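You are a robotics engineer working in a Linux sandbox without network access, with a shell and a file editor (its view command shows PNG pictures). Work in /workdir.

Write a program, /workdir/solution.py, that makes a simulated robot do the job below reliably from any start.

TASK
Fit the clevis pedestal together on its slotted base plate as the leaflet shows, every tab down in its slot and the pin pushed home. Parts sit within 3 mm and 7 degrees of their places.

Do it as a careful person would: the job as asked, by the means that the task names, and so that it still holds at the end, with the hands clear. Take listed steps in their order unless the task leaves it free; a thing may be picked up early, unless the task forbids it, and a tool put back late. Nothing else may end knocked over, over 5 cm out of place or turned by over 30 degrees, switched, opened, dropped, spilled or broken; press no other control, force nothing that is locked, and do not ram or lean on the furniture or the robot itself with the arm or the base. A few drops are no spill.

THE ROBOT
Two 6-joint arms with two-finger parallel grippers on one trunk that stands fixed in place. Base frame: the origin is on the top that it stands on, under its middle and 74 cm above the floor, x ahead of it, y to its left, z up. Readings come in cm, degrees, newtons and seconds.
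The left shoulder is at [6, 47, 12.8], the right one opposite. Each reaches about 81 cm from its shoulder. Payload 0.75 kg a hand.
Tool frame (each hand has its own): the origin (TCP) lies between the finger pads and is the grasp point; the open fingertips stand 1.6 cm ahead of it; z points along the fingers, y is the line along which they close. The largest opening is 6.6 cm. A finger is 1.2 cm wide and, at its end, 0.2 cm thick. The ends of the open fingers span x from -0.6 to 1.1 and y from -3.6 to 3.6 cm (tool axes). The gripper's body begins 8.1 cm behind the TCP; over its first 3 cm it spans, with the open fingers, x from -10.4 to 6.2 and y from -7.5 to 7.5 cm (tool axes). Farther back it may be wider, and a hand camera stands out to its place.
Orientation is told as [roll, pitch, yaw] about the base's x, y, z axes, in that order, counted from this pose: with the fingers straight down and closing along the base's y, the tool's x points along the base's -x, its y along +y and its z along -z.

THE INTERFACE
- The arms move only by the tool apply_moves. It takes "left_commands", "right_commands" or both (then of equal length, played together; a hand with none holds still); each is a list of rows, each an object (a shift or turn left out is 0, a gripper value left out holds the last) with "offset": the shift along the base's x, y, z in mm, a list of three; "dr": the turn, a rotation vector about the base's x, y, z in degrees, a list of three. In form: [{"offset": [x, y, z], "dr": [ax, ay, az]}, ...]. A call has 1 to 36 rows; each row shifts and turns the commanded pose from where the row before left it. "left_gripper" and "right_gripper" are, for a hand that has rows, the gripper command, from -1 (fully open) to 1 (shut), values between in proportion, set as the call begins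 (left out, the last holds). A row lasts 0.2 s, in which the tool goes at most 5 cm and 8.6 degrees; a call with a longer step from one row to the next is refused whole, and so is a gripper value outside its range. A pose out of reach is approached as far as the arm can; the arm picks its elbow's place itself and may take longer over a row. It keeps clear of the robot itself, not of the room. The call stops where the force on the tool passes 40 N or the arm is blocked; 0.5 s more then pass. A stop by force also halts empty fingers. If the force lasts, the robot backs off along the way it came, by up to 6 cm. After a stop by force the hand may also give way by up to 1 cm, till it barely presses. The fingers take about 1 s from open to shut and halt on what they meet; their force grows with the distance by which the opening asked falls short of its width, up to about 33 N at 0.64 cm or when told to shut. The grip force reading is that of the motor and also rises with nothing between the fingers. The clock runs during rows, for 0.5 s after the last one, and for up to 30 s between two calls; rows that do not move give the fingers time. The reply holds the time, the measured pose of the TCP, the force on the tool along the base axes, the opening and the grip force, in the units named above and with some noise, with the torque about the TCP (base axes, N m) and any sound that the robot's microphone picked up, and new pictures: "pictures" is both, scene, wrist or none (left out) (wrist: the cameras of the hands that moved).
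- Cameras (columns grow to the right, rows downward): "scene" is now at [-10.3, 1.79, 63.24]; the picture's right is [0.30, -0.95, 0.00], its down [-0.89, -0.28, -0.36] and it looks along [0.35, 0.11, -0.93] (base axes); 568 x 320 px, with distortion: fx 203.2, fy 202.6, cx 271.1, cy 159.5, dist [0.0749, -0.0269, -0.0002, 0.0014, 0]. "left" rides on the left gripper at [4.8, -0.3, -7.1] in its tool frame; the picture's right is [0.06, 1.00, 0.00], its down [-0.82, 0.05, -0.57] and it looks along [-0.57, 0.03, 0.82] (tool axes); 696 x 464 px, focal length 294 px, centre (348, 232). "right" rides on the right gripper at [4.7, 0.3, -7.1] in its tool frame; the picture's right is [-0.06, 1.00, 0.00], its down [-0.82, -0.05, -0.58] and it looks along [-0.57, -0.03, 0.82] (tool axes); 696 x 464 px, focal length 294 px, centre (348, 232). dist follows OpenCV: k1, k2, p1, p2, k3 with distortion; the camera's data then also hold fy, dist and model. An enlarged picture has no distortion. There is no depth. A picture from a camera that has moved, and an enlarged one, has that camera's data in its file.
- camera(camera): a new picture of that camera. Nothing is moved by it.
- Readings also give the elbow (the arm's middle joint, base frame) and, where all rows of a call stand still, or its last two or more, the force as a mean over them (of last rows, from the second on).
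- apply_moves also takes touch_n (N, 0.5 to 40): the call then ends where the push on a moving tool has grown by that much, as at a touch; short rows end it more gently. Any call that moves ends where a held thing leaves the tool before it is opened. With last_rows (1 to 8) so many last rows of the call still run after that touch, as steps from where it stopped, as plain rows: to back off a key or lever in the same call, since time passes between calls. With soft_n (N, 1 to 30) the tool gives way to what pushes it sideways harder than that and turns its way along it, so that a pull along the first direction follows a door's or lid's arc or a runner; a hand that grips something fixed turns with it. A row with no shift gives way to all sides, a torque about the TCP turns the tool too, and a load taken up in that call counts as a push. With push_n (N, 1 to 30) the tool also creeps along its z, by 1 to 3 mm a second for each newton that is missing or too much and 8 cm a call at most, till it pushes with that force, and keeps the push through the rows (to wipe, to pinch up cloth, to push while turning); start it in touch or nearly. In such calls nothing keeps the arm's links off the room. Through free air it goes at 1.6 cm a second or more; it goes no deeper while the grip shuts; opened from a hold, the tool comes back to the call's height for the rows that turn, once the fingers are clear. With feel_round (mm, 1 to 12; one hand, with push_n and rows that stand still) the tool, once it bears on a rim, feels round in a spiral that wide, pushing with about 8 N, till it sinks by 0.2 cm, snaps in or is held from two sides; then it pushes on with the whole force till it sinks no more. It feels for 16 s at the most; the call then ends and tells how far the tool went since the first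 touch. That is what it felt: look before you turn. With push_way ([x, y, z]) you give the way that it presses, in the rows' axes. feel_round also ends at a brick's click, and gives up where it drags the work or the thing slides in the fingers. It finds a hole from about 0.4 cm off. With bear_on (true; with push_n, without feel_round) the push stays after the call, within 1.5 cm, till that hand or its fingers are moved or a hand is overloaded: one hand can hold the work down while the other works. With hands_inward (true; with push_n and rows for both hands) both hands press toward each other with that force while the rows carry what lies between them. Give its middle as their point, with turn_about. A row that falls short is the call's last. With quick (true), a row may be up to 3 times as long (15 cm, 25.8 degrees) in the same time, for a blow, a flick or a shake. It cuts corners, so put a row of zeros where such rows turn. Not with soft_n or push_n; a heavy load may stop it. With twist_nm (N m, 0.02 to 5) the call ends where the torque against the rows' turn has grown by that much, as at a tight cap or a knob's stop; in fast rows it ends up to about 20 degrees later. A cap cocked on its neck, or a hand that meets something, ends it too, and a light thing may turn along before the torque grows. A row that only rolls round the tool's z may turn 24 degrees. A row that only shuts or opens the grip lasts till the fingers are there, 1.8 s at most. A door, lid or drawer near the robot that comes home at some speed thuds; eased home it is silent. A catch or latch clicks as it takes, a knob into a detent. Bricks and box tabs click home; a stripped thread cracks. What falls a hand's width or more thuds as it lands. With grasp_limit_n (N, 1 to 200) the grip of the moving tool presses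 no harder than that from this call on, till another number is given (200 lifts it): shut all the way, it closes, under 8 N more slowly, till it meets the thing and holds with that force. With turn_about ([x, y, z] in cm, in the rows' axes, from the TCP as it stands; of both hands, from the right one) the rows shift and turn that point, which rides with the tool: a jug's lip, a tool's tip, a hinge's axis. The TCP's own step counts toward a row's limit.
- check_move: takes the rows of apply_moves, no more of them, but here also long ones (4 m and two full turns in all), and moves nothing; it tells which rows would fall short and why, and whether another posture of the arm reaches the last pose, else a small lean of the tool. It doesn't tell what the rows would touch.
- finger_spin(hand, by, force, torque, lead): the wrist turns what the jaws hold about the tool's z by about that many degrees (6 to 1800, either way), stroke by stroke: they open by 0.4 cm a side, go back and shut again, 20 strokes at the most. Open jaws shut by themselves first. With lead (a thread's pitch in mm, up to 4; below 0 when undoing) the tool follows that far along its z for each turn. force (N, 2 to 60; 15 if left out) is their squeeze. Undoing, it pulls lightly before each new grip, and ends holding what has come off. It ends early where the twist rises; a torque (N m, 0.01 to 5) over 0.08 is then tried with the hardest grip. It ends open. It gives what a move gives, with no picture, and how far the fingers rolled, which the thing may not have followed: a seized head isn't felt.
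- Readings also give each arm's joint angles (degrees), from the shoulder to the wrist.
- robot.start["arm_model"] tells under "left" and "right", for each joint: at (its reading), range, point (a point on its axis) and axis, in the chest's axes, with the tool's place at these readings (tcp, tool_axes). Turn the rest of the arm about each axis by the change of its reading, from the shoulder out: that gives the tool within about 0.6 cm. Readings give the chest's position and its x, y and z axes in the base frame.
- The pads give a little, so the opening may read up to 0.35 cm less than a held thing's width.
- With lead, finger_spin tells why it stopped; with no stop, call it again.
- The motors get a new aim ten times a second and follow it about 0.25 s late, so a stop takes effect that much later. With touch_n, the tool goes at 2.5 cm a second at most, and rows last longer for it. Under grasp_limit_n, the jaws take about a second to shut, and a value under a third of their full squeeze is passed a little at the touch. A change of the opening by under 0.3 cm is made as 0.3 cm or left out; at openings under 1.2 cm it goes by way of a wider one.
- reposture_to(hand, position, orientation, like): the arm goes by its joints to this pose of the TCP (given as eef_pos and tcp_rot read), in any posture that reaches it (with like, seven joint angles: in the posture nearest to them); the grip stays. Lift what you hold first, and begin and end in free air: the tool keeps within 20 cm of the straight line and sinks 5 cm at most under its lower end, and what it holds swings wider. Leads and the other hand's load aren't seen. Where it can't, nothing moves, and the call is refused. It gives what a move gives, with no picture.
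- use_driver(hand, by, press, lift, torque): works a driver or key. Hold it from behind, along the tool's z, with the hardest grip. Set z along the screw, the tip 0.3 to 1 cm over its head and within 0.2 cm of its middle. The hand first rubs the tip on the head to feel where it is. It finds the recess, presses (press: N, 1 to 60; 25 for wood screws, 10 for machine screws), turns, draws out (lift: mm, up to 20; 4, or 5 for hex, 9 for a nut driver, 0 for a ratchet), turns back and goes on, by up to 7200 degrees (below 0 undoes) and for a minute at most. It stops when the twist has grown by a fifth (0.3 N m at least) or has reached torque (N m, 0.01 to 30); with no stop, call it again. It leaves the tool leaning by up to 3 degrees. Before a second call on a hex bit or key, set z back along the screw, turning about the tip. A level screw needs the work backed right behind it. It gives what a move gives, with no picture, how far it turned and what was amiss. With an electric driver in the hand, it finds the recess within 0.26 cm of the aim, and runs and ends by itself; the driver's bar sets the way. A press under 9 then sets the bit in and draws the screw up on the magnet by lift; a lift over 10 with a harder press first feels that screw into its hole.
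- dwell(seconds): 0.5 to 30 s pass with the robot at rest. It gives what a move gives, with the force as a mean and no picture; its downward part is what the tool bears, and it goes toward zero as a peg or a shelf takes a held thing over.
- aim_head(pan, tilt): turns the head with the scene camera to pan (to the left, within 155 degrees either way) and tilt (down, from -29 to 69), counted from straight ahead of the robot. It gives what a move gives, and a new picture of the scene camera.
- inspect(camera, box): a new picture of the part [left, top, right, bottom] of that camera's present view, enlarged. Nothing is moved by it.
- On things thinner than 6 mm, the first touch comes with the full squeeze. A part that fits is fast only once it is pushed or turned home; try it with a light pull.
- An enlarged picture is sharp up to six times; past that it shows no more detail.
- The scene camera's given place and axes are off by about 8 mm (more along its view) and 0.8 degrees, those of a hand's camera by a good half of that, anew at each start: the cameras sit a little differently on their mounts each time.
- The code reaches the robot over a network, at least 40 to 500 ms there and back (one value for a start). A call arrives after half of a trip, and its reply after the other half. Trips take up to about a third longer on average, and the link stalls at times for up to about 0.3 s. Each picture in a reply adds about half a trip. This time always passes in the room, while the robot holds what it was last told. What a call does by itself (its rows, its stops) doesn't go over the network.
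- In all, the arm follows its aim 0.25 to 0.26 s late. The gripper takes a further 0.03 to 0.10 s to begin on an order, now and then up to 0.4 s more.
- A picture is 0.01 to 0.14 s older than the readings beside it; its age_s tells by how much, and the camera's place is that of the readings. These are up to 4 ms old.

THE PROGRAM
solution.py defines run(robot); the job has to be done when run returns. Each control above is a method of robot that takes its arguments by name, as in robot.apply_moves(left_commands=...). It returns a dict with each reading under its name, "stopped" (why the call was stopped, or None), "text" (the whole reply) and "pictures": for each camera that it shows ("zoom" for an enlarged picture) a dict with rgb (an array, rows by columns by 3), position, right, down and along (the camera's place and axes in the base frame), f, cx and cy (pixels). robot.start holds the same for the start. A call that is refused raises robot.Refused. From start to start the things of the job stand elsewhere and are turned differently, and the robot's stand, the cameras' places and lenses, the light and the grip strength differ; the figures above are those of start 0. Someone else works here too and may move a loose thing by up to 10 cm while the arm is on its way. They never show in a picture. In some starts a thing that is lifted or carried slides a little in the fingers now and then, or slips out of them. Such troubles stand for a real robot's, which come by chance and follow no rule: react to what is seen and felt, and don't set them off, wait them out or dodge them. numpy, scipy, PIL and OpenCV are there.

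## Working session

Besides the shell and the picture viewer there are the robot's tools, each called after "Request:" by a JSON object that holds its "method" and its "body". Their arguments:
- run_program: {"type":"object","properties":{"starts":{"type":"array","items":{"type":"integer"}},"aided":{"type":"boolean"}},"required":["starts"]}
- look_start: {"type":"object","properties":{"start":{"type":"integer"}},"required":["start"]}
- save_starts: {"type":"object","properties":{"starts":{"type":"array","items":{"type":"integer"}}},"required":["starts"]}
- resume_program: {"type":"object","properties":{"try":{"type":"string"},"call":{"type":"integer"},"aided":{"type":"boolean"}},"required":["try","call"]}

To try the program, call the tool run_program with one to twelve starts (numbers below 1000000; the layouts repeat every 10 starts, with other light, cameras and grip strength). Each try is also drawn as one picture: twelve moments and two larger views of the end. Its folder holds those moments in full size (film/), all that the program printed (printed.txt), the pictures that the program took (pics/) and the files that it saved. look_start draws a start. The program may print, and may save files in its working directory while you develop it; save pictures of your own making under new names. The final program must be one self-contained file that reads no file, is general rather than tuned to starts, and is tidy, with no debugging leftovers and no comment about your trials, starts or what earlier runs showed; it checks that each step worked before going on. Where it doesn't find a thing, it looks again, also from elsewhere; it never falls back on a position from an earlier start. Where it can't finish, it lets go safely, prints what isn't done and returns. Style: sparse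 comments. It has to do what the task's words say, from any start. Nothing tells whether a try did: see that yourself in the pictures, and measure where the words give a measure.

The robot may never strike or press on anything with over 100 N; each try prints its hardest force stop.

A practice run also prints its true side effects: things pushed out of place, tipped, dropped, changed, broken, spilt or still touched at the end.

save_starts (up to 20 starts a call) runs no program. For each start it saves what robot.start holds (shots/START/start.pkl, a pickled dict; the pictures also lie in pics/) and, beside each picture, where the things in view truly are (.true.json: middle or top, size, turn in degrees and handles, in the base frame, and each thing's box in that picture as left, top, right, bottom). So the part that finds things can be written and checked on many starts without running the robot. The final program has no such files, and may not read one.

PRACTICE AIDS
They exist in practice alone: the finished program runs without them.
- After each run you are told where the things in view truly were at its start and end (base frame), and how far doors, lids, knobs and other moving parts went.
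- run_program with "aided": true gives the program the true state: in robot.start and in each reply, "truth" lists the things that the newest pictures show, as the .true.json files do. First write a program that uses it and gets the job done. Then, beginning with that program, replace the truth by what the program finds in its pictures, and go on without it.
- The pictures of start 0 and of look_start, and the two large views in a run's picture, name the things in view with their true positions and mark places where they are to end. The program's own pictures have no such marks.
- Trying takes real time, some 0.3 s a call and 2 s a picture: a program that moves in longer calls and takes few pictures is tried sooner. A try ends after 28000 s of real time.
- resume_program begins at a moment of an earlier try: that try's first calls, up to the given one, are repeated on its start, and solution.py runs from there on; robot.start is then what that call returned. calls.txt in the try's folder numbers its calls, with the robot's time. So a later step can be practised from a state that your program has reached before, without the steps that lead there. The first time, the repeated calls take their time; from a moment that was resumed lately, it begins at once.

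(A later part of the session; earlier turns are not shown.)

```bash
cd /workdir; cat src/k_job.py
```

```text
# ---------------------------------------------------------------- the job

class Entry:
    """The way of a held part down into its seat."""
    attempts, standoff = 5, 16

    def __init__(self, scene, arm, seat):
        self.scene, self.rig, self.arm, self.seat, self.kind = scene, scene.rig, arm, seat, arm.load.kind
        self.nose = carry(inv(seat), seat[:3, 3] - self.kind.out * (self.kind.gates[0] if self.kind.short else TAB))

    @property
    def outward(self):
        return self.rig.base[:3, :3] @ self.kind.out

    def at(self, out):
        aside = self.kind.berth * np.clip((out - self.kind.gates[0] - 7) / 9, 0, 1)
        return self.rig.base @ shifted(self.seat, self.kind.out * out) @ pose(X * aside) @ inv(self.arm.hold)

    def room(self, out):
        return self.scene.room(hand(self.at(out), self.arm.width), self.scene.obstacles(self.arm.load))

    def error(self):
        """How far out the part's leading end is, and how far aside."""
        T, home = self.arm.T @ self.arm.hold, self.at(0) @ self.arm.hold
        note('    at', gap(inv(self.rig.base) @ T, self.seat) / [1, 1, 1, DEG, DEG, DEG], self.arm.reading('wrist_force'))  #D
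        shift = carry(T, self.nose) - carry(home, self.nose)
        return shift @ self.outward, norm(np.cross(shift, self.outward))

    def line_up(self):
        """Comes up to the first opening in steps that all go one way, so that the joints' lag gets known."""
        for out in (10, 7, 5, 4, 3.2, 2.5, 1.8):
            self.arm.move(self.at(self.kind.gates[0] + out), speed=2, finish=0.5)
            if self.error()[1] < 0.6 and out < 6:
                break

    def through(self, gate, feel):
        arm = self.arm
        if gate < self.kind.gates[0]:
            arm.move(self.at(gate + 2), speed=3, learn=False)
        for beyond in (4, 7, 10):
            arm.move(self.at(gate - beyond), speed=1.5, learn=False)
            if self.error()[0] < gate - 2.2:
                return True
            if arm.reading('wrist_force') @ self.outward > 10:
                break
        if feel:
            arm.feel(-self.outward)
        return feel and self.error()[0] < gate - 2.2

    def enter(self, attempt):
        if not all(self.through(gate, attempt > 0 and gate == TAB) for gate in self.kind.gates):
            return False
        if not self.arm.adrift:
            self.arm.move(self.at(-2), speed=2, learn=False)
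        return self.error()[0] < 3.3

    def withdraw(self):
        by = self.kind.gates[0] + 13 - self.error()[0]
        self.arm.move(shifted(self.arm.T, self.outward * by), speed=3, learn=False)
        self.arm.anchor()


class Threading(Entry):
    """The pin's way through the lugs, which stand loose.

    Its tip meets each hole a little high, as it would push the lug over by the lower rim;
    then it rides low, as a lug that is lifted cocks on it.
    """
    attempts, standoff, rise = 2, 24, 0.2

    def entering(self, out):
        return any(gate - 4.5 < out < gate + 7 for gate in self.kind.gates)

    def at(self, out):
        riding = out < self.kind.gates[0] and not self.entering(out)
        height = min(self.rise - 0.7, -0.3) if riding else max(self.rise, out - self.kind.gates[0] - 14)
        return shifted(super().at(out), Z * height)

    def enter(self, attempt):
        out, strains, going = self.error()[0], 0, True
        last = next((by for by in range(self.kind.short) if self.room(by) > 1), self.kind.short)
        while (out > last or not going) and strains < 5:
            out = max(last, out - (2.0 if self.entering(out) else 4.5) * going)
            self.arm.move(self.at(out), speed=1.5, learn=out > self.kind.gates[0])
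            self.error()  #D
            tilts, lifts = self.scene.strain(self.scene.look(self.arm))
            depths = np.array(self.kind.gates) - self.error()[0] - 17.6 * np.tan(tilts)
            going = not ((tilts > 2.5 * DEG) & (np.abs(depths) < 3.2)).any() or self.rise > 0.9 or lifts.max() > 0.4
            self.rise += 0.4 * (not going) - 0.4 * (lifts.max() > 0.4 and self.rise > -0.5)
            if tilts.max() > 9.5 * DEG or lifts.max() > 0.7:
                out, strains = self.error()[0] + 4, strains + 1
                self.arm.move(self.at(out), speed=1.5, learn=False)
        return self.error()[0] < 18

    def withdraw(self):
        for out in np.arange(self.error()[0] + 5, self.kind.gates[0] + 18, 5):
            self.arm.move(self.at(out), speed=2, learn=False)


class Job(Scene):

    def strain(self, views):
        """For each lug in the pin's order: how far it is tilted, and how far it is lifted off its foot."""
        found = np.zeros((2, 2))
        for lug, T in self.audit(views, [part for part in self.built if part.shape is LUG]):
            note('    lug', T is not None and gap(T, lug.T)[[2, 4]] / [1, DEG])  #D
            tilt = 20 * DEG if T is None else deviation(lug.kind, T, lug.seat)[1]
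            found[:, int(lug.seat[0, 3] > 0)] = tilt, 0 if T is None else T[2, 3] - lug.at[2] - 3 * np.sin(tilt)
        return found

    def grasp(self, hold, part, guesses, S):
        """Measures the part from where the hand is and from just before it, goes in and shuts the fingers."""
        arm, arm.opening, views = hold.arm, hold.opening, []
        near = carry(inv(hold.grip), part.shape.cloud) - TIP
        inside = -near[np.abs(near[:, 0]) < 9, 2].min(initial=0)
        for way in ((28, 12), ()):
            part.T, views = self.spot(arm, part, [nearest(part.kind, T, hold.T) for T in guesses], S, views)
            goal, guesses = part.T @ hold.grip, [part.T]
            self.vet(hold, part)
            if way:
                arm.move(*(backed(goal, inside + by) for by in way), speed=15)
        for by in [inside + 3] + [inside - 5] * int(inside > 8) + [0]:
            arm.move(backed(goal, by), speed=5)
            arm.settle(backed(goal, by), max(0.27 * hold.slack, 1.0) if by else 1.2, TIP, 3)
            miss = gap(inv(arm.T) @ backed(goal, by), np.eye(4))
            if norm(miss) > 3.5:
                break
        else:
            arm.grip(0)
        note('  grasp', arm.name, '%.1f' % arm.width, arm.reading('grasp_force'), miss / [1, 1, 1, DEG, DEG, DEG])  #D
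        if arm.opening or not max(hold.width - 4, 2) < arm.width < hold.width + 2:
            arm.shunned.append(hold.tool)
            arm.grip(hold.opening)
            arm.move(backed(arm.T, 40), speed=10)
            raise Trouble(f'the fingers missed the {part.kind.name}')
        arm.load, arm.hold = part, motion(miss * [1, 0, 1, 0, 1, 0], np.zeros(3)) @ inv(hold.grip)
        arm.taken, arm.stops = Hold(arm, part.T, hold.grip, hold.width, away=hold.away), 0

    def vet(self, hold, part):
        """Makes sure that the hold still suits the part as it has just been measured."""
        giver, tool = self.holder(part), part.T @ hold.grip
        changed = np.greater(deviation(part.kind, part.T, hold.T), (20, 12 * DEG)).any()
        if giver:
            giver.hold = inv(giver.T) @ part.T
            changed |= self.apart(hand(tool, hold.opening) + hand(tool, hold.width), hand(giver.T, giver.width)) < 0.3
        if changed or not hold.arm.reaches(tool):
            raise Trouble(f'the {part.kind.name} needs another grip')

    def let_go(self, arm):
        arm.bear([(arm.T, np.zeros(3))], TIP)
        if arm.load:
            arm.load.T, arm.load = arm.T @ arm.hold, None
        arm.grip(min(max(arm.width + 2 * PLAY + 1, 12.5), WIDEST))
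        arm.move(backed(arm.T, 40), speed=8, finish=4)

    def vantage(self, hold):
        """A pose before the grip and a little aside, from which the part shows more than its rim."""
        points, outer = self.obstacles(), np.sign(hold.tool[:3, 1] @ (hold.T[:3, 3] - hold.arm.chain.shoulder))
        for by, aside in product((60, 85, 110), (35, -35, 0)):
            T = hold.tool @ pose((0, aside * outer, -by))
            if hold.arm.reaches(T) and self.room(hand(T, WIDEST), points) > 10:
                return T
        return backed(hold.tool, 35)

    def approach(self, hold):
        hold.arm.opening = WIDEST
        self.travel(hold.arm, self.vantage(hold), finish=4)

    def pick(self, hold, part):
        self.approach(hold)
        self.grasp(hold, part, [part.T], spread(3, 3) if part.stray else spread((4, 4, 2), (1, 1, 3)))
        hold.arm.move(shifted(hold.arm.T, hold.away * (1 if part.stray else 0.55)), speed=5, finish=4)

    def hand_over(self, giving, taking, part):
        giver = giving.arm
        if self.route(taking.arm, self.vantage(taking), 14):
            self.approach(taking)
        self.travel(giver, backed(giving.tool, 50))
        self.approach(taking)
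        giver.move(giving.tool, speed=15)
        part.T = giver.T @ giver.hold
        self.grasp(taking, part, swung(giver, range(-24, 25, 12)), spread((5, 3, 5), (3, 7, 3), giver.T))
        self.let_go(giver)
        self.park(giver)

    def watch(self, hold, part):
        """Brings the other hand to where it sees the seat."""
        out = self.rig.base[:3, :3] @ part.kind.out
        poses = [shifted(hold.tool, out * by) for by in (part.kind.gates[0], 0, part.kind.gates[0] + 15)]
        poses += [backed(hold.tool, 40), shifted(poses[-1], 60 * Z), hold.arm.T]
        other, body = self.other(hold.arm), Body(part.shape, shifted(hold.T, out * 8))
        if not other.load:
            other.opening = WIDEST
            with suppress(Trouble):
                self.travel(other, self.lookout(other, body, poses, hold.width), finish=5)

    def insert(self, hold, part):
        arm, kind = hold.arm, part.kind
        goal = shifted(inv(self.rig.base) @ hold.T, -kind.out * kind.short)
        entry = (Threading if kind.short else Entry)(self, arm, goal)
        self.travel(arm, entry.at(kind.gates[0] + entry.standoff))
        self.watch(hold, part)
        for attempt in range(entry.attempts):
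            views = self.look(arm)
            if attempt or part.stray:
                self.review(views)
            if entry.room(max(kind.short, 2)) < -1 or not arm.reaches(entry.at(kind.short)):
                raise Trouble(f'the {kind.name} has slid too far in the fingers')
            if self.due() is not kind or self.crooked():
                return
            entry.line_up()
            if entry.enter(attempt):
                self.let_go(arm)
                body = Body(part.shape, part.T)
                self.lodge(part, min(self.vacant(kind), key=lambda seat: misfit(kind, goal, seat)))
                return self.review(self.views(body, arm))
            entry.withdraw()
        arm.shunned.append(hold.tool)
        raise Trouble(f'the {kind.name} does not go in')

    def set_down(self, hold):
        arm = hold.arm
        goal = hold.T @ inv(arm.hold)
        self.travel(arm, shifted(goal, 25 * Z))
        arm.move(shifted(goal, 8 * Z), speed=5)
        for by in range(4, -9, -3):
            arm.move(shifted(goal, by * Z), speed=2, learn=False)
            if arm.T[2, 3] - goal[2, 3] > by + 2.5:
                break
        self.let_go(arm)

    def bring(self, part):
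        """Takes a part to a vacant seat, or else to a better place to take it from."""
        part.tries += 1
        (first, *passing, last), seated = Planner(self, part).holds()
        note('==', part.kind.name, *(describe(h) for h in (first, *passing, last)), seated)  #D
        if not self.holder(part):
            self.park(self.other(first.arm))
            self.pick(first, part)
        if passing:
            self.hand_over(*passing, part)
        if seated:
            self.insert(last, part)
        else:
            self.set_down(last)

    def press(self, part):
        """Pushes a built part home with the fingertips."""
        kind, out = part.kind, self.rig.base[:3, :3] @ part.kind.out
        hold, body = pressing(self, part), Body(part.shape, self.rig.base @ part.T)
        arm, tool = hold.arm, inv(self.rig.base) @ hold.tool
        touch = next((by for by in np.arange(0, 20, 0.25)
                      if clearance(hand(shifted(hold.tool, -out * by), hold.width), body.cloud) < 0), STANDOFF)
        end = touch + max((part.T - part.seat)[:3, 3] @ kind.out, 0) + 4
        arm.opening = hold.width
        self.travel(arm, backed(hold.tool, 30))
        self.watch(Hold(arm, body.T, inv(body.T) @ hold.tool, hold.width), part)
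        self.views(body, arm)
        for by in np.r_[0, np.arange(end, touch - 9, -1.5 if kind.short else -2.5)[::-1]]:
            arm.move(self.rig.base @ shifted(tool, -kind.out * by), speed=2 if by else 8, learn=by < touch)
            note('  press', arm.name, touch, by, gap(inv(self.rig.base) @ arm.T, tool)[:3], arm.reading('wrist_force'))  #D
            blocked = by - (tool - inv(self.rig.base) @ arm.T)[:3, 3] @ kind.out > 4.5
            if blocked or kind.short and by > touch - 2 and self.pushed_enough(part, self.views(body, arm)):
                break
        arm.move(self.rig.base @ tool, backed(self.rig.base @ tool, 30), speed=4, finish=4)
        arm.grip(WIDEST)
        self.review(self.views(body, arm))

    def pushed_enough(self, pin, views):
        for _, T in self.audit(views, [pin]):
            pin.T = pin.T if T is None else T
            note('    pin', gap(pin.T, pin.seat)[:3])  #D
        return (pin.T - pin.seat)[:3, 3] @ pin.kind.out < 0.6 or (self.strain(views).T > (9.5 * DEG, 0.9)).any()

    def free_base(self):
        """Draws the base plate away from the trunk if it has got too near to it."""
        for _ in range(4):
            plate = Part(PLINTH, self.rig.base)
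            lack = 18 - clearance([self.trunk], plate.cloud)
            hold = lack > 0 and pulling(self, plate)
            if not hold:
                return
            note('== pull', lack, describe(hold))  #D
            self.approach(hold)
            self.grasp(hold, plate, [plate.T], spread((2, 2, 1), (0.5, 0.5, 1)))
            hold.arm.move(shifted(hold.arm.T, X * min(lack + 20, 55)), speed=4, learn=False)
            self.let_go(hold.arm)
            self.survey()

    def due(self):
        return next(filter(self.vacant, STEPS), None)

    def crooked(self):
        return [part for part in self.built if not part.home and part.presses < 7]

    def remoteness(self, part):
        """Puts parts on the base plate first, and those last that have been tried in vain."""
        distance = norm((part.middle - self.rig.base[:3, 3])[:2])
        return 0 if part.stray and distance < 130 else distance + 300 * (1 + part.tries - part.stray)

    def step(self):
        """Looks for what is missing, presses home what is not, or else brings the next part."""
        kind, held = self.due(), [part for part in self.loose if self.holder(part)]
        part = min(held or [part for part in self.loose if part.kind is kind], key=self.remoteness, default=None)
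        if self.outline is None:
            self.begin()
        elif self.missing() and not held and (self.searches < 2 or not part):
            self.search()
        elif self.crooked() and (held or not part or self.remoteness(part)):
            self.straighten(min(self.crooked(), key=lambda part: part.presses))
        elif part.tries > 5 and not held:
            self.lose(part)
        elif part.kind is kind:
            self.bring(part)
        else:
            self.unload()

    def straighten(self, part):
        """Looks round the part and presses it, or has it taken out again if that is in vain and nothing is on it."""
        part.presses += 1
        if not part.kind.short or part.presses > 2:
            views = [self.survey().view] + self.around(carry(self.rig.base, part.middle))
            self.review(self.rig.register(views, self.built, self.loose + [self.trunk]))
        if part.home or part in self.loose:
            return
        latest = max((other.kind for other in self.built[1:]), key=STEPS.index)
        if part.presses > 3 and part.tries < 4 and part.kind is latest and not part.kind.short:
            self.dislodge(part)
        else:
            self.press(part)

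    def unload(self):
        for arm in [arm for arm in self.arms if arm.load]:
            try:
                self.set_down(Planner(self, arm.load).aside()[1])
            except Trouble:
                arm.stops += 2
                raise

    def check_hands(self):
        """Sees what the hands still hold, and frees fingers that have shut on nothing or on the wrong thing."""
        self.link.call('dwell', seconds=1.5)
        for arm in (arm for arm in self.arms if not arm.opening):
            part = arm.load
            if part:
                part.T = arm.T @ arm.hold
            if arm.width < 2:
                arm.load = None
                if part in self.loose and not self.holder(part):
                    self.lose(part)
                arm.move(backed(shifted(arm.T, 20 * Z), 25), speed=10, learn=False)
                arm.grip(WIDEST)
            elif part not in self.loose or part is self.other(arm).load:
                self.let_go(arm)
            elif arm.stops > (2 if norm(gap(arm.T, arm.taken.tool)) > 16 else 0):
                arm.shunned.append(arm.T)
                self.let_go(arm)
                self.lose(part)

    def recover(self, troubles):
        """If troubles go on, finds the base plate again, and now and then takes the load afresh."""
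        self.check_hands()
        if troubles > 1:
            self.survey()
            self.free_base()
        if troubles % 4 == 0:
            self.unload()

    def work(self):
        """Goes on step by step, as long as that gets the job further now and then."""
        best = steps = troubles = 0
        upset = False
        while (self.due() or self.crooked()) and steps < 25:
            save_job(self)  #D
            try:
                steps += 1
                if upset:
                    self.recover(troubles)
                upset = False
                self.step()
            except (Trouble, ValueError, IndexError) as trouble:
                note('TROUBLE', trouble, '' if isinstance(trouble, Trouble) else __import__('traceback').format_exc())  #D
                print('Setback:', trouble)
                troubles, upset = troubles + 1, True
            if len(self.built) > best:
                best, steps, troubles = len(self.built), 0, int(upset)

    def finish(self):
        """Sets down what is still held and takes the hands away."""
        for _ in range(3):
            with suppress(Trouble):
                self.check_hands()
                self.unload()
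                return self.park()


def run(robot):
    job = Job(robot)
    watch_job(job)  #D
    job.work()
    job.finish()
    left = [f'{len(job.vacant(kind))} x {kind.name} not fitted' for kind in STEPS if job.vacant(kind)]
    left += [f'a {part.kind.name} not home' for part in job.built if not part.home]
    print('Not done: ' + ', '.join(left) + '.' if left else 'The pedestal is fitted together.')
```

```bash
cd /workdir; cat src/a_geom.py src/b_shape.py src/c_parts.py
```

```text
"""Fits the clevis pedestal together: edge models track the parts, one hand sets them, the other watches.

Lengths are in mm and angles in radians; poses are 4x4 matrices in the base frame.
"""
from contextlib import suppress
from copy import copy
from functools import cached_property
from itertools import product

import cv2
import numpy as np
from scipy.spatial import ConvexHull, cKDTree
from scipy.spatial.transform import Rotation

DEG = np.pi / 180
X, Y, Z = np.eye(3)


# ---------------------------------------------------------------- geometry

def rot(w):
    return cv2.Rodrigues(np.asarray(w, float))[0]


def rotvec(R):
    return Rotation.from_matrix(R[:3, :3]).as_rotvec()


def pose(p=(0, 0, 0), R=None):
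    T = np.eye(4)
    T[:3, 3] = p
    if R is not None:
        T[:3, :3] = R
    return T


def level(x, y, z, yaw=0.0):
    return pose((x, y, z), rot(Z * yaw))


def inv(T):
    return pose(-T[:3, :3].T @ T[:3, 3], T[:3, :3].T)


def carry(T, p):
    return np.asarray(p, float) @ T[:3, :3].T + T[:3, 3]


def shifted(T, d):
    return pose(T[:3, 3] + d, T[:3, :3])


def motion(twist, pivot):
    """The rigid motion that turns by twist[3:] about the pivot and shifts by twist[:3]."""
    R = rot(twist[3:])
    return pose(pivot + twist[:3] - R @ pivot, R)


def gap(A, B):
    """Shift and turn that lead from pose B to pose A."""
    return np.r_[A[:3, 3] - B[:3, 3], rotvec(A[:3, :3] @ B[:3, :3].T)]


def yaw_of(T):
    return np.arctan2(T[1, 0], T[0, 0])


def wrap(a, period=2 * np.pi):
    return (a + period / 2) % period - period / 2


def norm(v):
    return float(np.linalg.norm(v))


def unit(v):
    return v / (np.linalg.norm(v, axis=-1, keepdims=True) + 1e-12)


def spread(mm, degrees, axes=None):
    """Square root of a pose covariance with these deviations along and about the axes."""
    R = np.eye(3) if axes is None else axes[:3, :3]
    sigma = np.r_[np.ones(3) * mm, np.ones(3) * degrees * DEG]
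    return (np.kron(np.eye(2), R) * sigma)[:, sigma > 0]


# ---------------------------------------------------------------- shapes

FLAT = np.eye(3)
UPRIGHT = np.array([X, Z, -Y]).T
LENGTHWISE = np.array([Y, Z, X]).T


def pieces(length, step):
    n = max(1, round(length / step))
    return [((i + 0.5) / n, length / n) for i in range(n)]


def thinned(points, cell):
    return points[np.unique(np.floor(points / cell), axis=0, return_index=True)[1]]


class Section:
    """A solid that is given by a plane outline with holes."""
    CELL = 0.2

    def __init__(self, loops, axes, step):
        self.loops = []
        for k, loop in enumerate(np.array(loop, float) for loop in loops):
            area = cv2.contourArea(loop.astype(np.float32), oriented=True)
            self.loops.append(loop if (area > 0) == (k == 0) else loop[::-1])
        self.axes, self.step, self.corner = axes, step, self.loops[0].min(0) - self.CELL
        mask = np.zeros(np.ceil(np.ptp(self.loops[0], axis=0) / self.CELL).astype(int)[::-1] + 3, np.uint8)
        for k, loop in enumerate(self.loops):
            corners = np.round((loop - self.corner) / self.CELL * 16).astype(np.int32)
            cv2.fillPoly(mask, [corners], int(k == 0), shift=4)
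        self.solid = cv2.erode(mask, np.ones((3, 3), np.uint8), iterations=2).astype(bool)

    def corners(self):
        """Each corner with the side after it and the direction of the side before it."""
        for loop in self.loops:
            sides = np.roll(loop, -1, 0) - loop
            yield from zip(loop, sides, unit(np.roll(sides, 1, 0)))

    def edges(self):
        """Rows of point, tangent, both faces' normals, length and kind (0 convex, 1 concave, 2 smooth)."""
        rows = np.array(list(self.rows()))
        rows[:, :12] = (rows[:, :12].reshape(-1, 4, 3) @ self.axes.T).reshape(-1, 12)
        return rows

    def hides(self, eye, points):
        eye = np.broadcast_to(eye @ self.axes, points.shape)
        ray = points @ self.axes - eye
        ray[np.abs(ray) < 1e-9] = 1e-9
        a, b = (self.low + 0.2 - eye) / ray, (self.high - 0.2 - eye) / ray
        near = np.maximum(np.minimum(a, b).max(1), 0)
        far = np.minimum(np.maximum(a, b).min(1), 1 - 0.5 / np.linalg.norm(ray, axis=1))
        hidden = near < far
        if hidden.any():
            t = near[hidden, None] + (far - near)[hidden, None] * np.linspace(0, 1, 20)
            cell = (self.flatten(eye[hidden, None] + t[..., None] * ray[hidden, None]) - self.corner) / self.CELL
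            cell = (cell + 0.5).astype(int).clip(0, np.array(self.solid.shape[::-1]) - 1)
            hidden[hidden] = self.solid[cell[..., 1], cell[..., 0]].any(1)
        return hidden


class Prism(Section):
    """The outline drawn out from w0 to w1 along the third axis."""

    def __init__(self, loops, w0, w1, axes=FLAT, step=1.5):
        super().__init__(loops, axes, step)
        self.low, self.high = np.r_[self.loops[0].min(0), w0], np.r_[self.loops[0].max(0), w1]

    def flatten(self, p):
        return p[..., :2]

    def cloud(self):
        inside = np.argwhere(self.solid[::15, ::15])[:, ::-1] * 15 * self.CELL + self.corner
        faces = [np.c_[inside, np.full(len(inside), w)] @ self.axes.T for w in (self.low[2], self.high[2])]
        return thinned(np.vstack([self.edges()[:, :3], *faces]), 3)

    def rows(self):
        w0, w1 = self.low[2], self.high[2]
        for a, side, s in self.corners():
            t = unit(side)
            for part, length in pieces(norm(side), self.step):
                for w, up in ((w0, -1), (w1, 1)):
                    yield [*(a + side * part), w, *t, 0, 0, 0, up, t[1], -t[0], 0, length, 0]
            kind = 2 if s @ t > np.cos(32 * DEG) else int(s[0] * t[1] < s[1] * t[0])
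            for part, length in pieces(w1 - w0, self.step):
                yield [*a, w0 + (w1 - w0) * part, 0, 0, 1, s[1], -s[0], 0, t[1], -t[0], 0, length, kind]


class Lathe(Section):
    """An outline of radius and height, spun about the third axis."""

    def __init__(self, profile, axes=FLAT, step=1.5):
        super().__init__([profile], axes, step)
        (_, w0), (r, w1) = self.loops[0].min(0), self.loops[0].max(0)
        self.low, self.high = np.array([-r, -r, w0]), np.array([r, r, w1])

    def flatten(self, p):
        return np.stack([np.hypot(p[..., 0], p[..., 1]), p[..., 2]], -1)

    def cloud(self):
        return thinned(self.edges()[:, :3], 3)

    def rows(self):
        def spin(r, w, angle):
            return r * np.cos(angle), r * np.sin(angle), w

        half = np.pi / 48
        for a, side, s in self.corners():
            t = unit(side)
            for angle in np.arange(48) * 2 * half:
                if a[0] > 0:
                    yield [*spin(*a, angle), *spin(1, 0, angle + np.pi / 2), *spin(s[1], -s[0], angle),
                           *spin(t[1], -t[0], angle), 2 * half * a[0], int(s[0] * t[1] < s[1] * t[0])]
                for part, length in pieces(norm(side), self.step) if side[1] else ():
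                    yield [*spin(*(a + side * part), angle), *spin(*t, angle), *spin(t[1], -t[0], angle - half),
                           *spin(t[1], -t[0], angle + half), length, 2]


class Hull:
    """A convex body that has no edges to look for."""

    def __init__(self, corners):
        self.hull = ConvexHull(corners)
        planes = np.unique(self.hull.equations.round(4), axis=0)
        self.normals, self.offsets = planes[:, :3], planes[:, 3]

    def edges(self):
        return np.zeros((0, 14))

    def cloud(self):
        points = []
        for a, b, c in self.hull.points[self.hull.simplices]:
            n = int(max(norm(a - b), norm(b - c), norm(c - a)) / 14) + 1
            points += [a + (b - a) * i / n + (c - a) * j / n for i in range(n + 1) for j in range(n + 1 - i)]
        return thinned(np.vstack([self.hull.points, points]), 8)

    def distance(self, points):
        return (self.normals @ points.T + self.offsets[:, None]).max(0)

    def hides(self, eye, points):
        rate = (points - eye) @ self.normals.T
        rate[np.abs(rate) < 1e-9] = 1e-9
        t = -(self.normals @ eye + self.offsets) / rate
        enters = np.where(rate < 0, t, 0).max(1)
        return (enters > 0) & (enters < np.where(rate > 0, t, 1).min(1).clip(None, 1))


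class Wire:
    """A line that shows from every side and hides nothing."""

    def __init__(self, corners, step=1.5):
        self.corners, self.step = np.array(corners, float), step

    def edges(self):
        return np.array([[*(a + (b - a) * part), *unit(b - a), *Z, *-Z, length, 0]
                         for a, b in zip(self.corners, self.corners[1:])
                         for part, length in pieces(norm(b - a), self.step)])

    def hides(self, eye, points):
        return np.zeros(len(points), bool)


class Shape:
    def __init__(self, *solids):
        self.solids = solids
        self.rows = np.vstack([solid.edges() for solid in solids])

    @cached_property
    def cloud(self):
        return np.vstack([solid.cloud() for solid in self.solids])

    @cached_property
    def middle(self):
        return self.cloud.mean(0)

    @cached_property
    def radius(self):
        return np.linalg.norm(self.cloud - self.middle, axis=1).max()

    @cached_property
    def envelope(self):
        low, high = self.cloud.min(0), self.cloud.max(0)
        return Shape(Hull(list(product(*zip(low, high)))))

    def outline(self, eye):
        """Points, tangents and lengths of the edges that are turned toward the eye."""
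        rows = self.rows
        to_eye = unit(eye - rows[:, :3])
        a, b = (to_eye * rows[:, 6:9]).sum(1), (to_eye * rows[:, 9:12]).sum(1)
        rows = rows[np.choose(rows[:, 13].astype(int), [np.maximum(a, b) > 0.05, np.minimum(a, b) > 0.05, a * b < 0])]
        return rows[:, :3], rows[:, 3:6], rows[:, 12]


class Body:
    def __init__(self, shape, T):
        self.shape, self.T = shape, T

    @property
    def at(self):
        return self.T[:3, 3]

    @property
    def middle(self):
        return carry(self.T, self.shape.middle)

    @property
    def cloud(self):
        return carry(self.T, self.shape.cloud)

    def hides(self, eye, points):
        back = inv(self.T)
        eye, points = carry(back, eye), carry(back, points)
        return np.any([solid.hides(eye, points) for solid in self.shape.solids], axis=0)


def over(body, point):
    return bool(body.hides(point + 300 * Z, (point - 300 * Z)[None])[0])


def clearance(hulls, points):
    """How near the points come to bodies that are made of hulls."""
    return min(solid.distance(local).min(initial=1e3) for body in hulls
               for local in [carry(inv(body.T), points)] for solid in body.shape.solids)


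def block(x0, x1, y0, y1, z0, z1):
    return [(x, y, z) for x in (x0, x1) for y in (y0, y1) for z in (z0, z1)]


def arc(x, y, rx, ry, start, end, n):
    a = np.linspace(start, end, n) * DEG
    return list(zip(x + rx * np.cos(a), y + ry * np.sin(a)))


def circle(x, y, r, n=32):
    return arc(x, y, r, r, 0, 360, n + 1)[:-1]


def box(x, y, w, h):
    return [(x - w / 2, y - h / 2), (x + w / 2, y - h / 2), (x + w / 2, y + h / 2), (x - w / 2, y + h / 2)]


def rounded(w, h, r):
    corners = [(1, 1), (-1, 1), (-1, -1), (1, -1)]
    return [p for k, (i, j) in enumerate(corners)
            for p in arc(i * (w / 2 - r), j * (h / 2 - r), r, r, 90 * k, 90 * k + 90, 5)]


def tab(x, width, z, reach, chamfer=1.2):
    """Outline of a tab on the edge at z, from left to right."""
    a, b, c = x - width / 2, x + width / 2, z + reach - np.sign(reach) * chamfer
    return [(a, z), (a, c), (a + chamfer, z + reach), (b - chamfer, z + reach), (b, c), (b, z)]


def notch(x, width, z, end, lead=2.0):
    a, b, c = x - width / 2, x + width / 2, z + np.sign(end - z) * lead
    return [(a - lead, z), (a, c), (a, end), (b, end), (b, c), (b + lead, z)]


# ---------------------------------------------------------------- the parts

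PLATE, TAB, WEB = 6.0, 5.5, 50.0
PAIR = (-1, 1)


def upright(outline, *holes, thickness=5.0):
    return Shape(Prism([outline, *holes], -thickness / 2, thickness / 2, UPRIGHT, 1.0))


WEB_SLOTS = [box(23 * i, 18 * j, 22.5, 5.5) for i in PAIR for j in PAIR]
BASE = Shape(Prism([rounded(190, 130, 3.5), *WEB_SLOTS, *(box(66 * i, 0, 24.5, 5.5) for i in PAIR),
                    *(box(45 * i, 40 * j, 5.5, 16.5) for i in (-1, 0, 1) for j in PAIR),
                    *(circle(78 * i, 48 * j, 7.25) for i in PAIR for j in PAIR)], -PLATE, 0))
TOP = Shape(Prism([rounded(120, 56, 3.2), *WEB_SLOTS, *(box(13 * i, 0, 6.5, 20.5) for i in PAIR)], -3, 3, step=1.0))
LONG = upright([(-60, 0), *tab(-23, 22, 0, -TAB), *tab(23, 22, 0, -TAB), (60, 0)]
               + [(-60, WEB), *notch(-45, 5.6, WEB, 24.7), *tab(-23, 22, WEB, TAB), *notch(0, 5.6, WEB, 24.7),
                  *tab(23, 22, WEB, TAB), *notch(45, 5.6, WEB, 24.7), (60, WEB)][::-1])
CROSS = upright([(-55, 0), *tab(-40, 16, 0, -TAB), *notch(-18, 5.6, 0, 25.3), *notch(18, 5.6, 0, 25.3),
                 *tab(40, 16, 0, -TAB), (55, 0), (55, 8), (28, WEB), (-28, WEB), (-55, 8)])
GUSSET = upright([(-20, 0), *tab(-2, 24, 0, -TAB), (20, 0), (20, 8), (-8, 44), (-20, 44)])
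LUG_SIDE = [(22, 0), (19.9, 27.5), (18.1, 34.5), (13.7, 40.5), (7.3, 44.5)]
LUG = upright([*tab(0, 20, 0, -TAB), *LUG_SIDE, (0, 46), *((-x, z) for x, z in LUG_SIDE[::-1])],
              circle(0, 26, 8.4), thickness=6.0)
BOSS = Shape(Lathe([(4.4, -TAB), (5.8, -TAB), (7, -4.3), (7, 0), (11, 0), (11, 13), (10, 14), (5.3, 14), (4.4, 13.1)]))
PIN = Shape(Lathe([(0, -14), (10.5, -14), (12, -12.5), (12, 0), (8, 0), (8, 53.5), (5.5, 56), (0, 56)], LENGTHWISE))


TABLE, STEEL, WOOD, BRASS = range(4)
TIP, WIDEST = np.array([2.7, 0, 16]), 66.0


def spun(axis, count):
    return [rot(axis * 2 * np.pi * k / count) for k in range(count)]


def rails(length, thickness=5.0):
    return Shape(*(Prism([box(0, side * (thickness / 2 + 3.6), length, 5)], -TAB, 8.5) for side in PAIR))


def pinch(middle, axis, width, depth, cost, count=48, first=None):
    """Fingertip poses from all round that close along the axis and go past the middle by the depth."""
    first = (X if axis[2] else -Z) if first is None else first
    aheads = [R @ first for R in spun(axis, count)]
    return [(pose(middle + ahead * depth, np.array([np.cross(axis, ahead) * side, axis * side, ahead]).T), width, cost)
            for side in PAIR for ahead in aheads]


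def faces(shape, *places):
    """Pinches on a plate's faces: at the given places and costs and, dearer, all over it."""
    plate, = shape.solids
    axis, width = np.abs(plate.axes[:, 2]), (plate.high - plate.low)[2]
    found = [row for *place, cost in places for row in pinch(plate.axes[:, :2] @ place, axis, width, 0, cost)]
    inner = cv2.distanceTransform(plate.solid.astype(np.uint8), cv2.DIST_L2, 3) * plate.CELL > 3
    for cell in np.argwhere(inner[26::50, 26::50]) * 50 + 26:
        middle = plate.axes[:, :2] @ (cell[::-1] * plate.CELL + plate.corner)
        rows = pinch(middle, axis, width, 0, 1.6 + norm(middle - shape.middle) / 30, 24)
        behind = np.array([carry(T, -8 * Z) for T, _, _ in rows])
        deep = plate.hides(behind + 9 * axis, behind - 9 * axis)
        found += [(T, width, cost + 1.5 * (not good)) for (T, _, cost), good in zip(rows, deep)]
    return found


def rims(shape):
    """Pinches across a plate wherever its outline gives flat fingertips a steady hold: deep, or short of its far face."""
    plate, = shape.solids
    normal, corners, found = np.abs(plate.axes[:, 2]), plate.loops[0] @ plate.axes[:, :2].T, []
    outline = np.vstack([np.linspace(a, b, int(4 * norm(b - a)) + 2) for a, b in zip(corners, np.roll(corners, 1, 0))])
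    for R, lever in product(spun(normal, 48)[:24], range(-54, 55, 3)):
        axis, across = R @ X, R @ np.cross(normal, X)
        along, aside = outline @ axis, np.abs((outline - shape.middle) @ across - lever)
        narrow, wide = along[aside < 2], along[aside < 6]
        if len(narrow) and max(20, np.ptp(wide) - 0.7) < np.ptp(narrow) < WIDEST - 4:
            pointed = sum((np.abs(wide - end) < 0.4).sum() < 16 for end in (wide.min(), wide.max()))
            middle = axis * (wide.min() + wide.max()) / 2 + across * (shape.middle @ across + lever)
            for T, *rest, cost in pinch(middle, axis, np.ptp(wide), 0, 1.2 + abs(lever) / 26 + 0.5 * pointed, 18, normal):
                steep, slant = normal @ T[:3, 2], normal @ T[:3, 0]
                found += [(shifted(T, 8 * T[:3, 2]), *rest, cost),
                          (shifted(T, normal * np.sign(steep) * (2.2 - 4.7 * abs(slant))), *rest, cost + 0.6)]
    return found


class Kind:
    """A sort of part.

    seats: its places on the base plate; out: the way out of them; gates: how far out it meets each opening;
    berth: how far along its own x it keeps off its neighbour while it comes down;
    short: how far out the fingers have to leave it; crown: where it is pressed home;
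    turns: the rotations that leave it alike; rests: how it can stand or lie; rack: what holds it on a board;
    pinches: poses of the fingertips on it, each with the width held and a cost.
    """

    def __init__(self, name, shape, seats, turns, rests, rack=None, pinches=(), crown=(0, 0, 0),
                 gates=(TAB,), out=Z, berth=0, short=0, hues=(STEEL,)):
        self.name, self.shape, self.seats, self.rests, self.rack, self.berth = name, shape, seats, rests, rack, berth
        self.crown, self.gates, self.out, self.short, self.hues = np.array(crown), gates, out, short, hues
        self.turns, self.round = np.array([pose(R=R) for R in turns]), len(turns) > 4
        self.centre = np.mean(turns, axis=0) @ shape.middle
        self.footing = -(rack or shape).cloud[:, 2].min()
        tips, self.widths, self.costs = map(np.array, zip(*pinches))
        self.grips = tips @ pose(-TIP)

    def heights(self, turns, raised):
        """Of the part's middle in these attitudes, on the table or on a board."""
        bare = -(turns[:, 2] @ (self.shape.cloud - self.shape.middle).T).min(1)
        return PLATE + np.where(turns[:, 2, 2] > 0.999, self.shape.middle[2] + self.footing, bare) if raised else bare


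SIDES = [FLAT, UPRIGHT, UPRIGHT.T]
PLINTH = Kind('base plate', BASE, [], spun(Z, 2), [FLAT], None,
              [row for j in PAIR for middle, axis in (((78, 58.8 * j, -2), Y), ((88.8, 48 * j, -2), X))
               for row in pinch(middle, axis, 12.4, 2, 0)])
STEPS = [
    Kind('long web', LONG, [level(0, 18 * j, 0) for j in PAIR], spun(Z, 2), SIDES, rails(121),
         faces(LONG, (0, 29, 0), (23, 28, 0.6), (0, 13, 0.5), (44, 13, 1.5)) + rims(LONG), (0, 0, WEB)),
    Kind('cross web', CROSS, [level(45 * i, 0, 0, np.pi / 2) for i in (-1, 0, 1)], spun(Z, 2), SIDES, rails(111),
         faces(CROSS, (2, 33, 0), (0, 20, 0.5), (33, 15, 1.5)) + rims(CROSS), (0, 0, WEB), gates=(WEB, 24.7, TAB)),
    Kind('end gusset', GUSSET, [level(68, 0, 0), level(-68, 0, 0, np.pi)], [FLAT], SIDES, rails(51),
         faces(GUSSET, (-5, 18, 0), (-1, 14, 0), (-10, 26, 0.3), (5, 12, 0.3), (-10, 9, 0.4), (8, 10, 0.5))
         + rims(GUSSET), (-13, 0, 44), berth=10),
    Kind('threaded boss', BOSS, [level(78 * i, 48 * j, 0) for i in PAIR for j in PAIR], spun(Z, 24), spun(X, 4)[:3],
         None, pinch(9 * Z, Y, 22, 4.5, 0) + pinch(4.25 * Z, Z, 19.5, 7, 1) + pinch(5 * Z, Y, 22, 4, 0.8), (0, 0, 14),
         hues=(WOOD, STEEL)),
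    Kind('top plate', TOP, [level(0, 0, WEB + 3)], [a @ b for a in spun(Z, 2) for b in spun(X, 2)], [FLAT],
         Shape(*(Prism([box(36 * i, 0, 8, 44)], -15, -3) for i in PAIR)),
         faces(TOP, (42, 0, 1), (0, 12, 1)) + pinch(0 * X, Y, 56, 2, 0.6) + pinch(11 * X, Y, 56, 6, 0) + rims(TOP),
         (0, 0, 3)),
    Kind('clevis lug', LUG, [level(13 * i, 0, WEB + PLATE, np.pi / 2) for i in PAIR], spun(Z, 2), SIDES, rails(51, 6),
         faces(LUG, (0, 27, 0), (0, 12, 0.2), (12, 18, 0.5)) + rims(LUG), (0, 0, 46)),
    Kind('clevis pin', PIN, [level(-16, 0, WEB + PLATE + 26)], spun(X, 24), [FLAT],
         Shape(*(Prism([box(x, 0, 8, 26)], -16, 0.5) for x in (8, 32))),
         pinch(-7 * X, Y, 24, 5, 0) + pinch(20 * X, Y, 16, 4, 0) + pinch(33 * X, Y, 16, 4, 0.2)
         + pinch(45 * X, Y, 16, 5, 0.5), (-14, 0, 0), gates=(56, 30), out=-X, short=9, hues=(BRASS,)),
]


class Part(Body):
    def __init__(self, kind, T):
        super().__init__(kind.shape, T)
        self.kind, self.seat, self.home, self.stray, self.tries, self.presses = kind, None, True, False, 0, 0


def nearest(kind, T, to):
    """The pose that looks like T and is turned least from the other."""
    T = T @ kind.turns[np.einsum('ij,kji->k', to[:3, :3].T @ T[:3, :3], kind.turns[:, :3, :3]).argmax()]
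    return T @ pose(R=rot(kind.out * (rotvec(inv(T) @ to) @ kind.out))) if kind.round else T


def deviation(kind, T, to):
    """By how much such a part is shifted and turned from one pose to the other."""
    return norm(carry(T, kind.centre) - carry(to, kind.centre)), norm(rotvec(inv(to) @ nearest(kind, T, to)))


def misfit(kind, T, to):
    return np.dot(deviation(kind, T, to), (1, kind.shape.radius))
```

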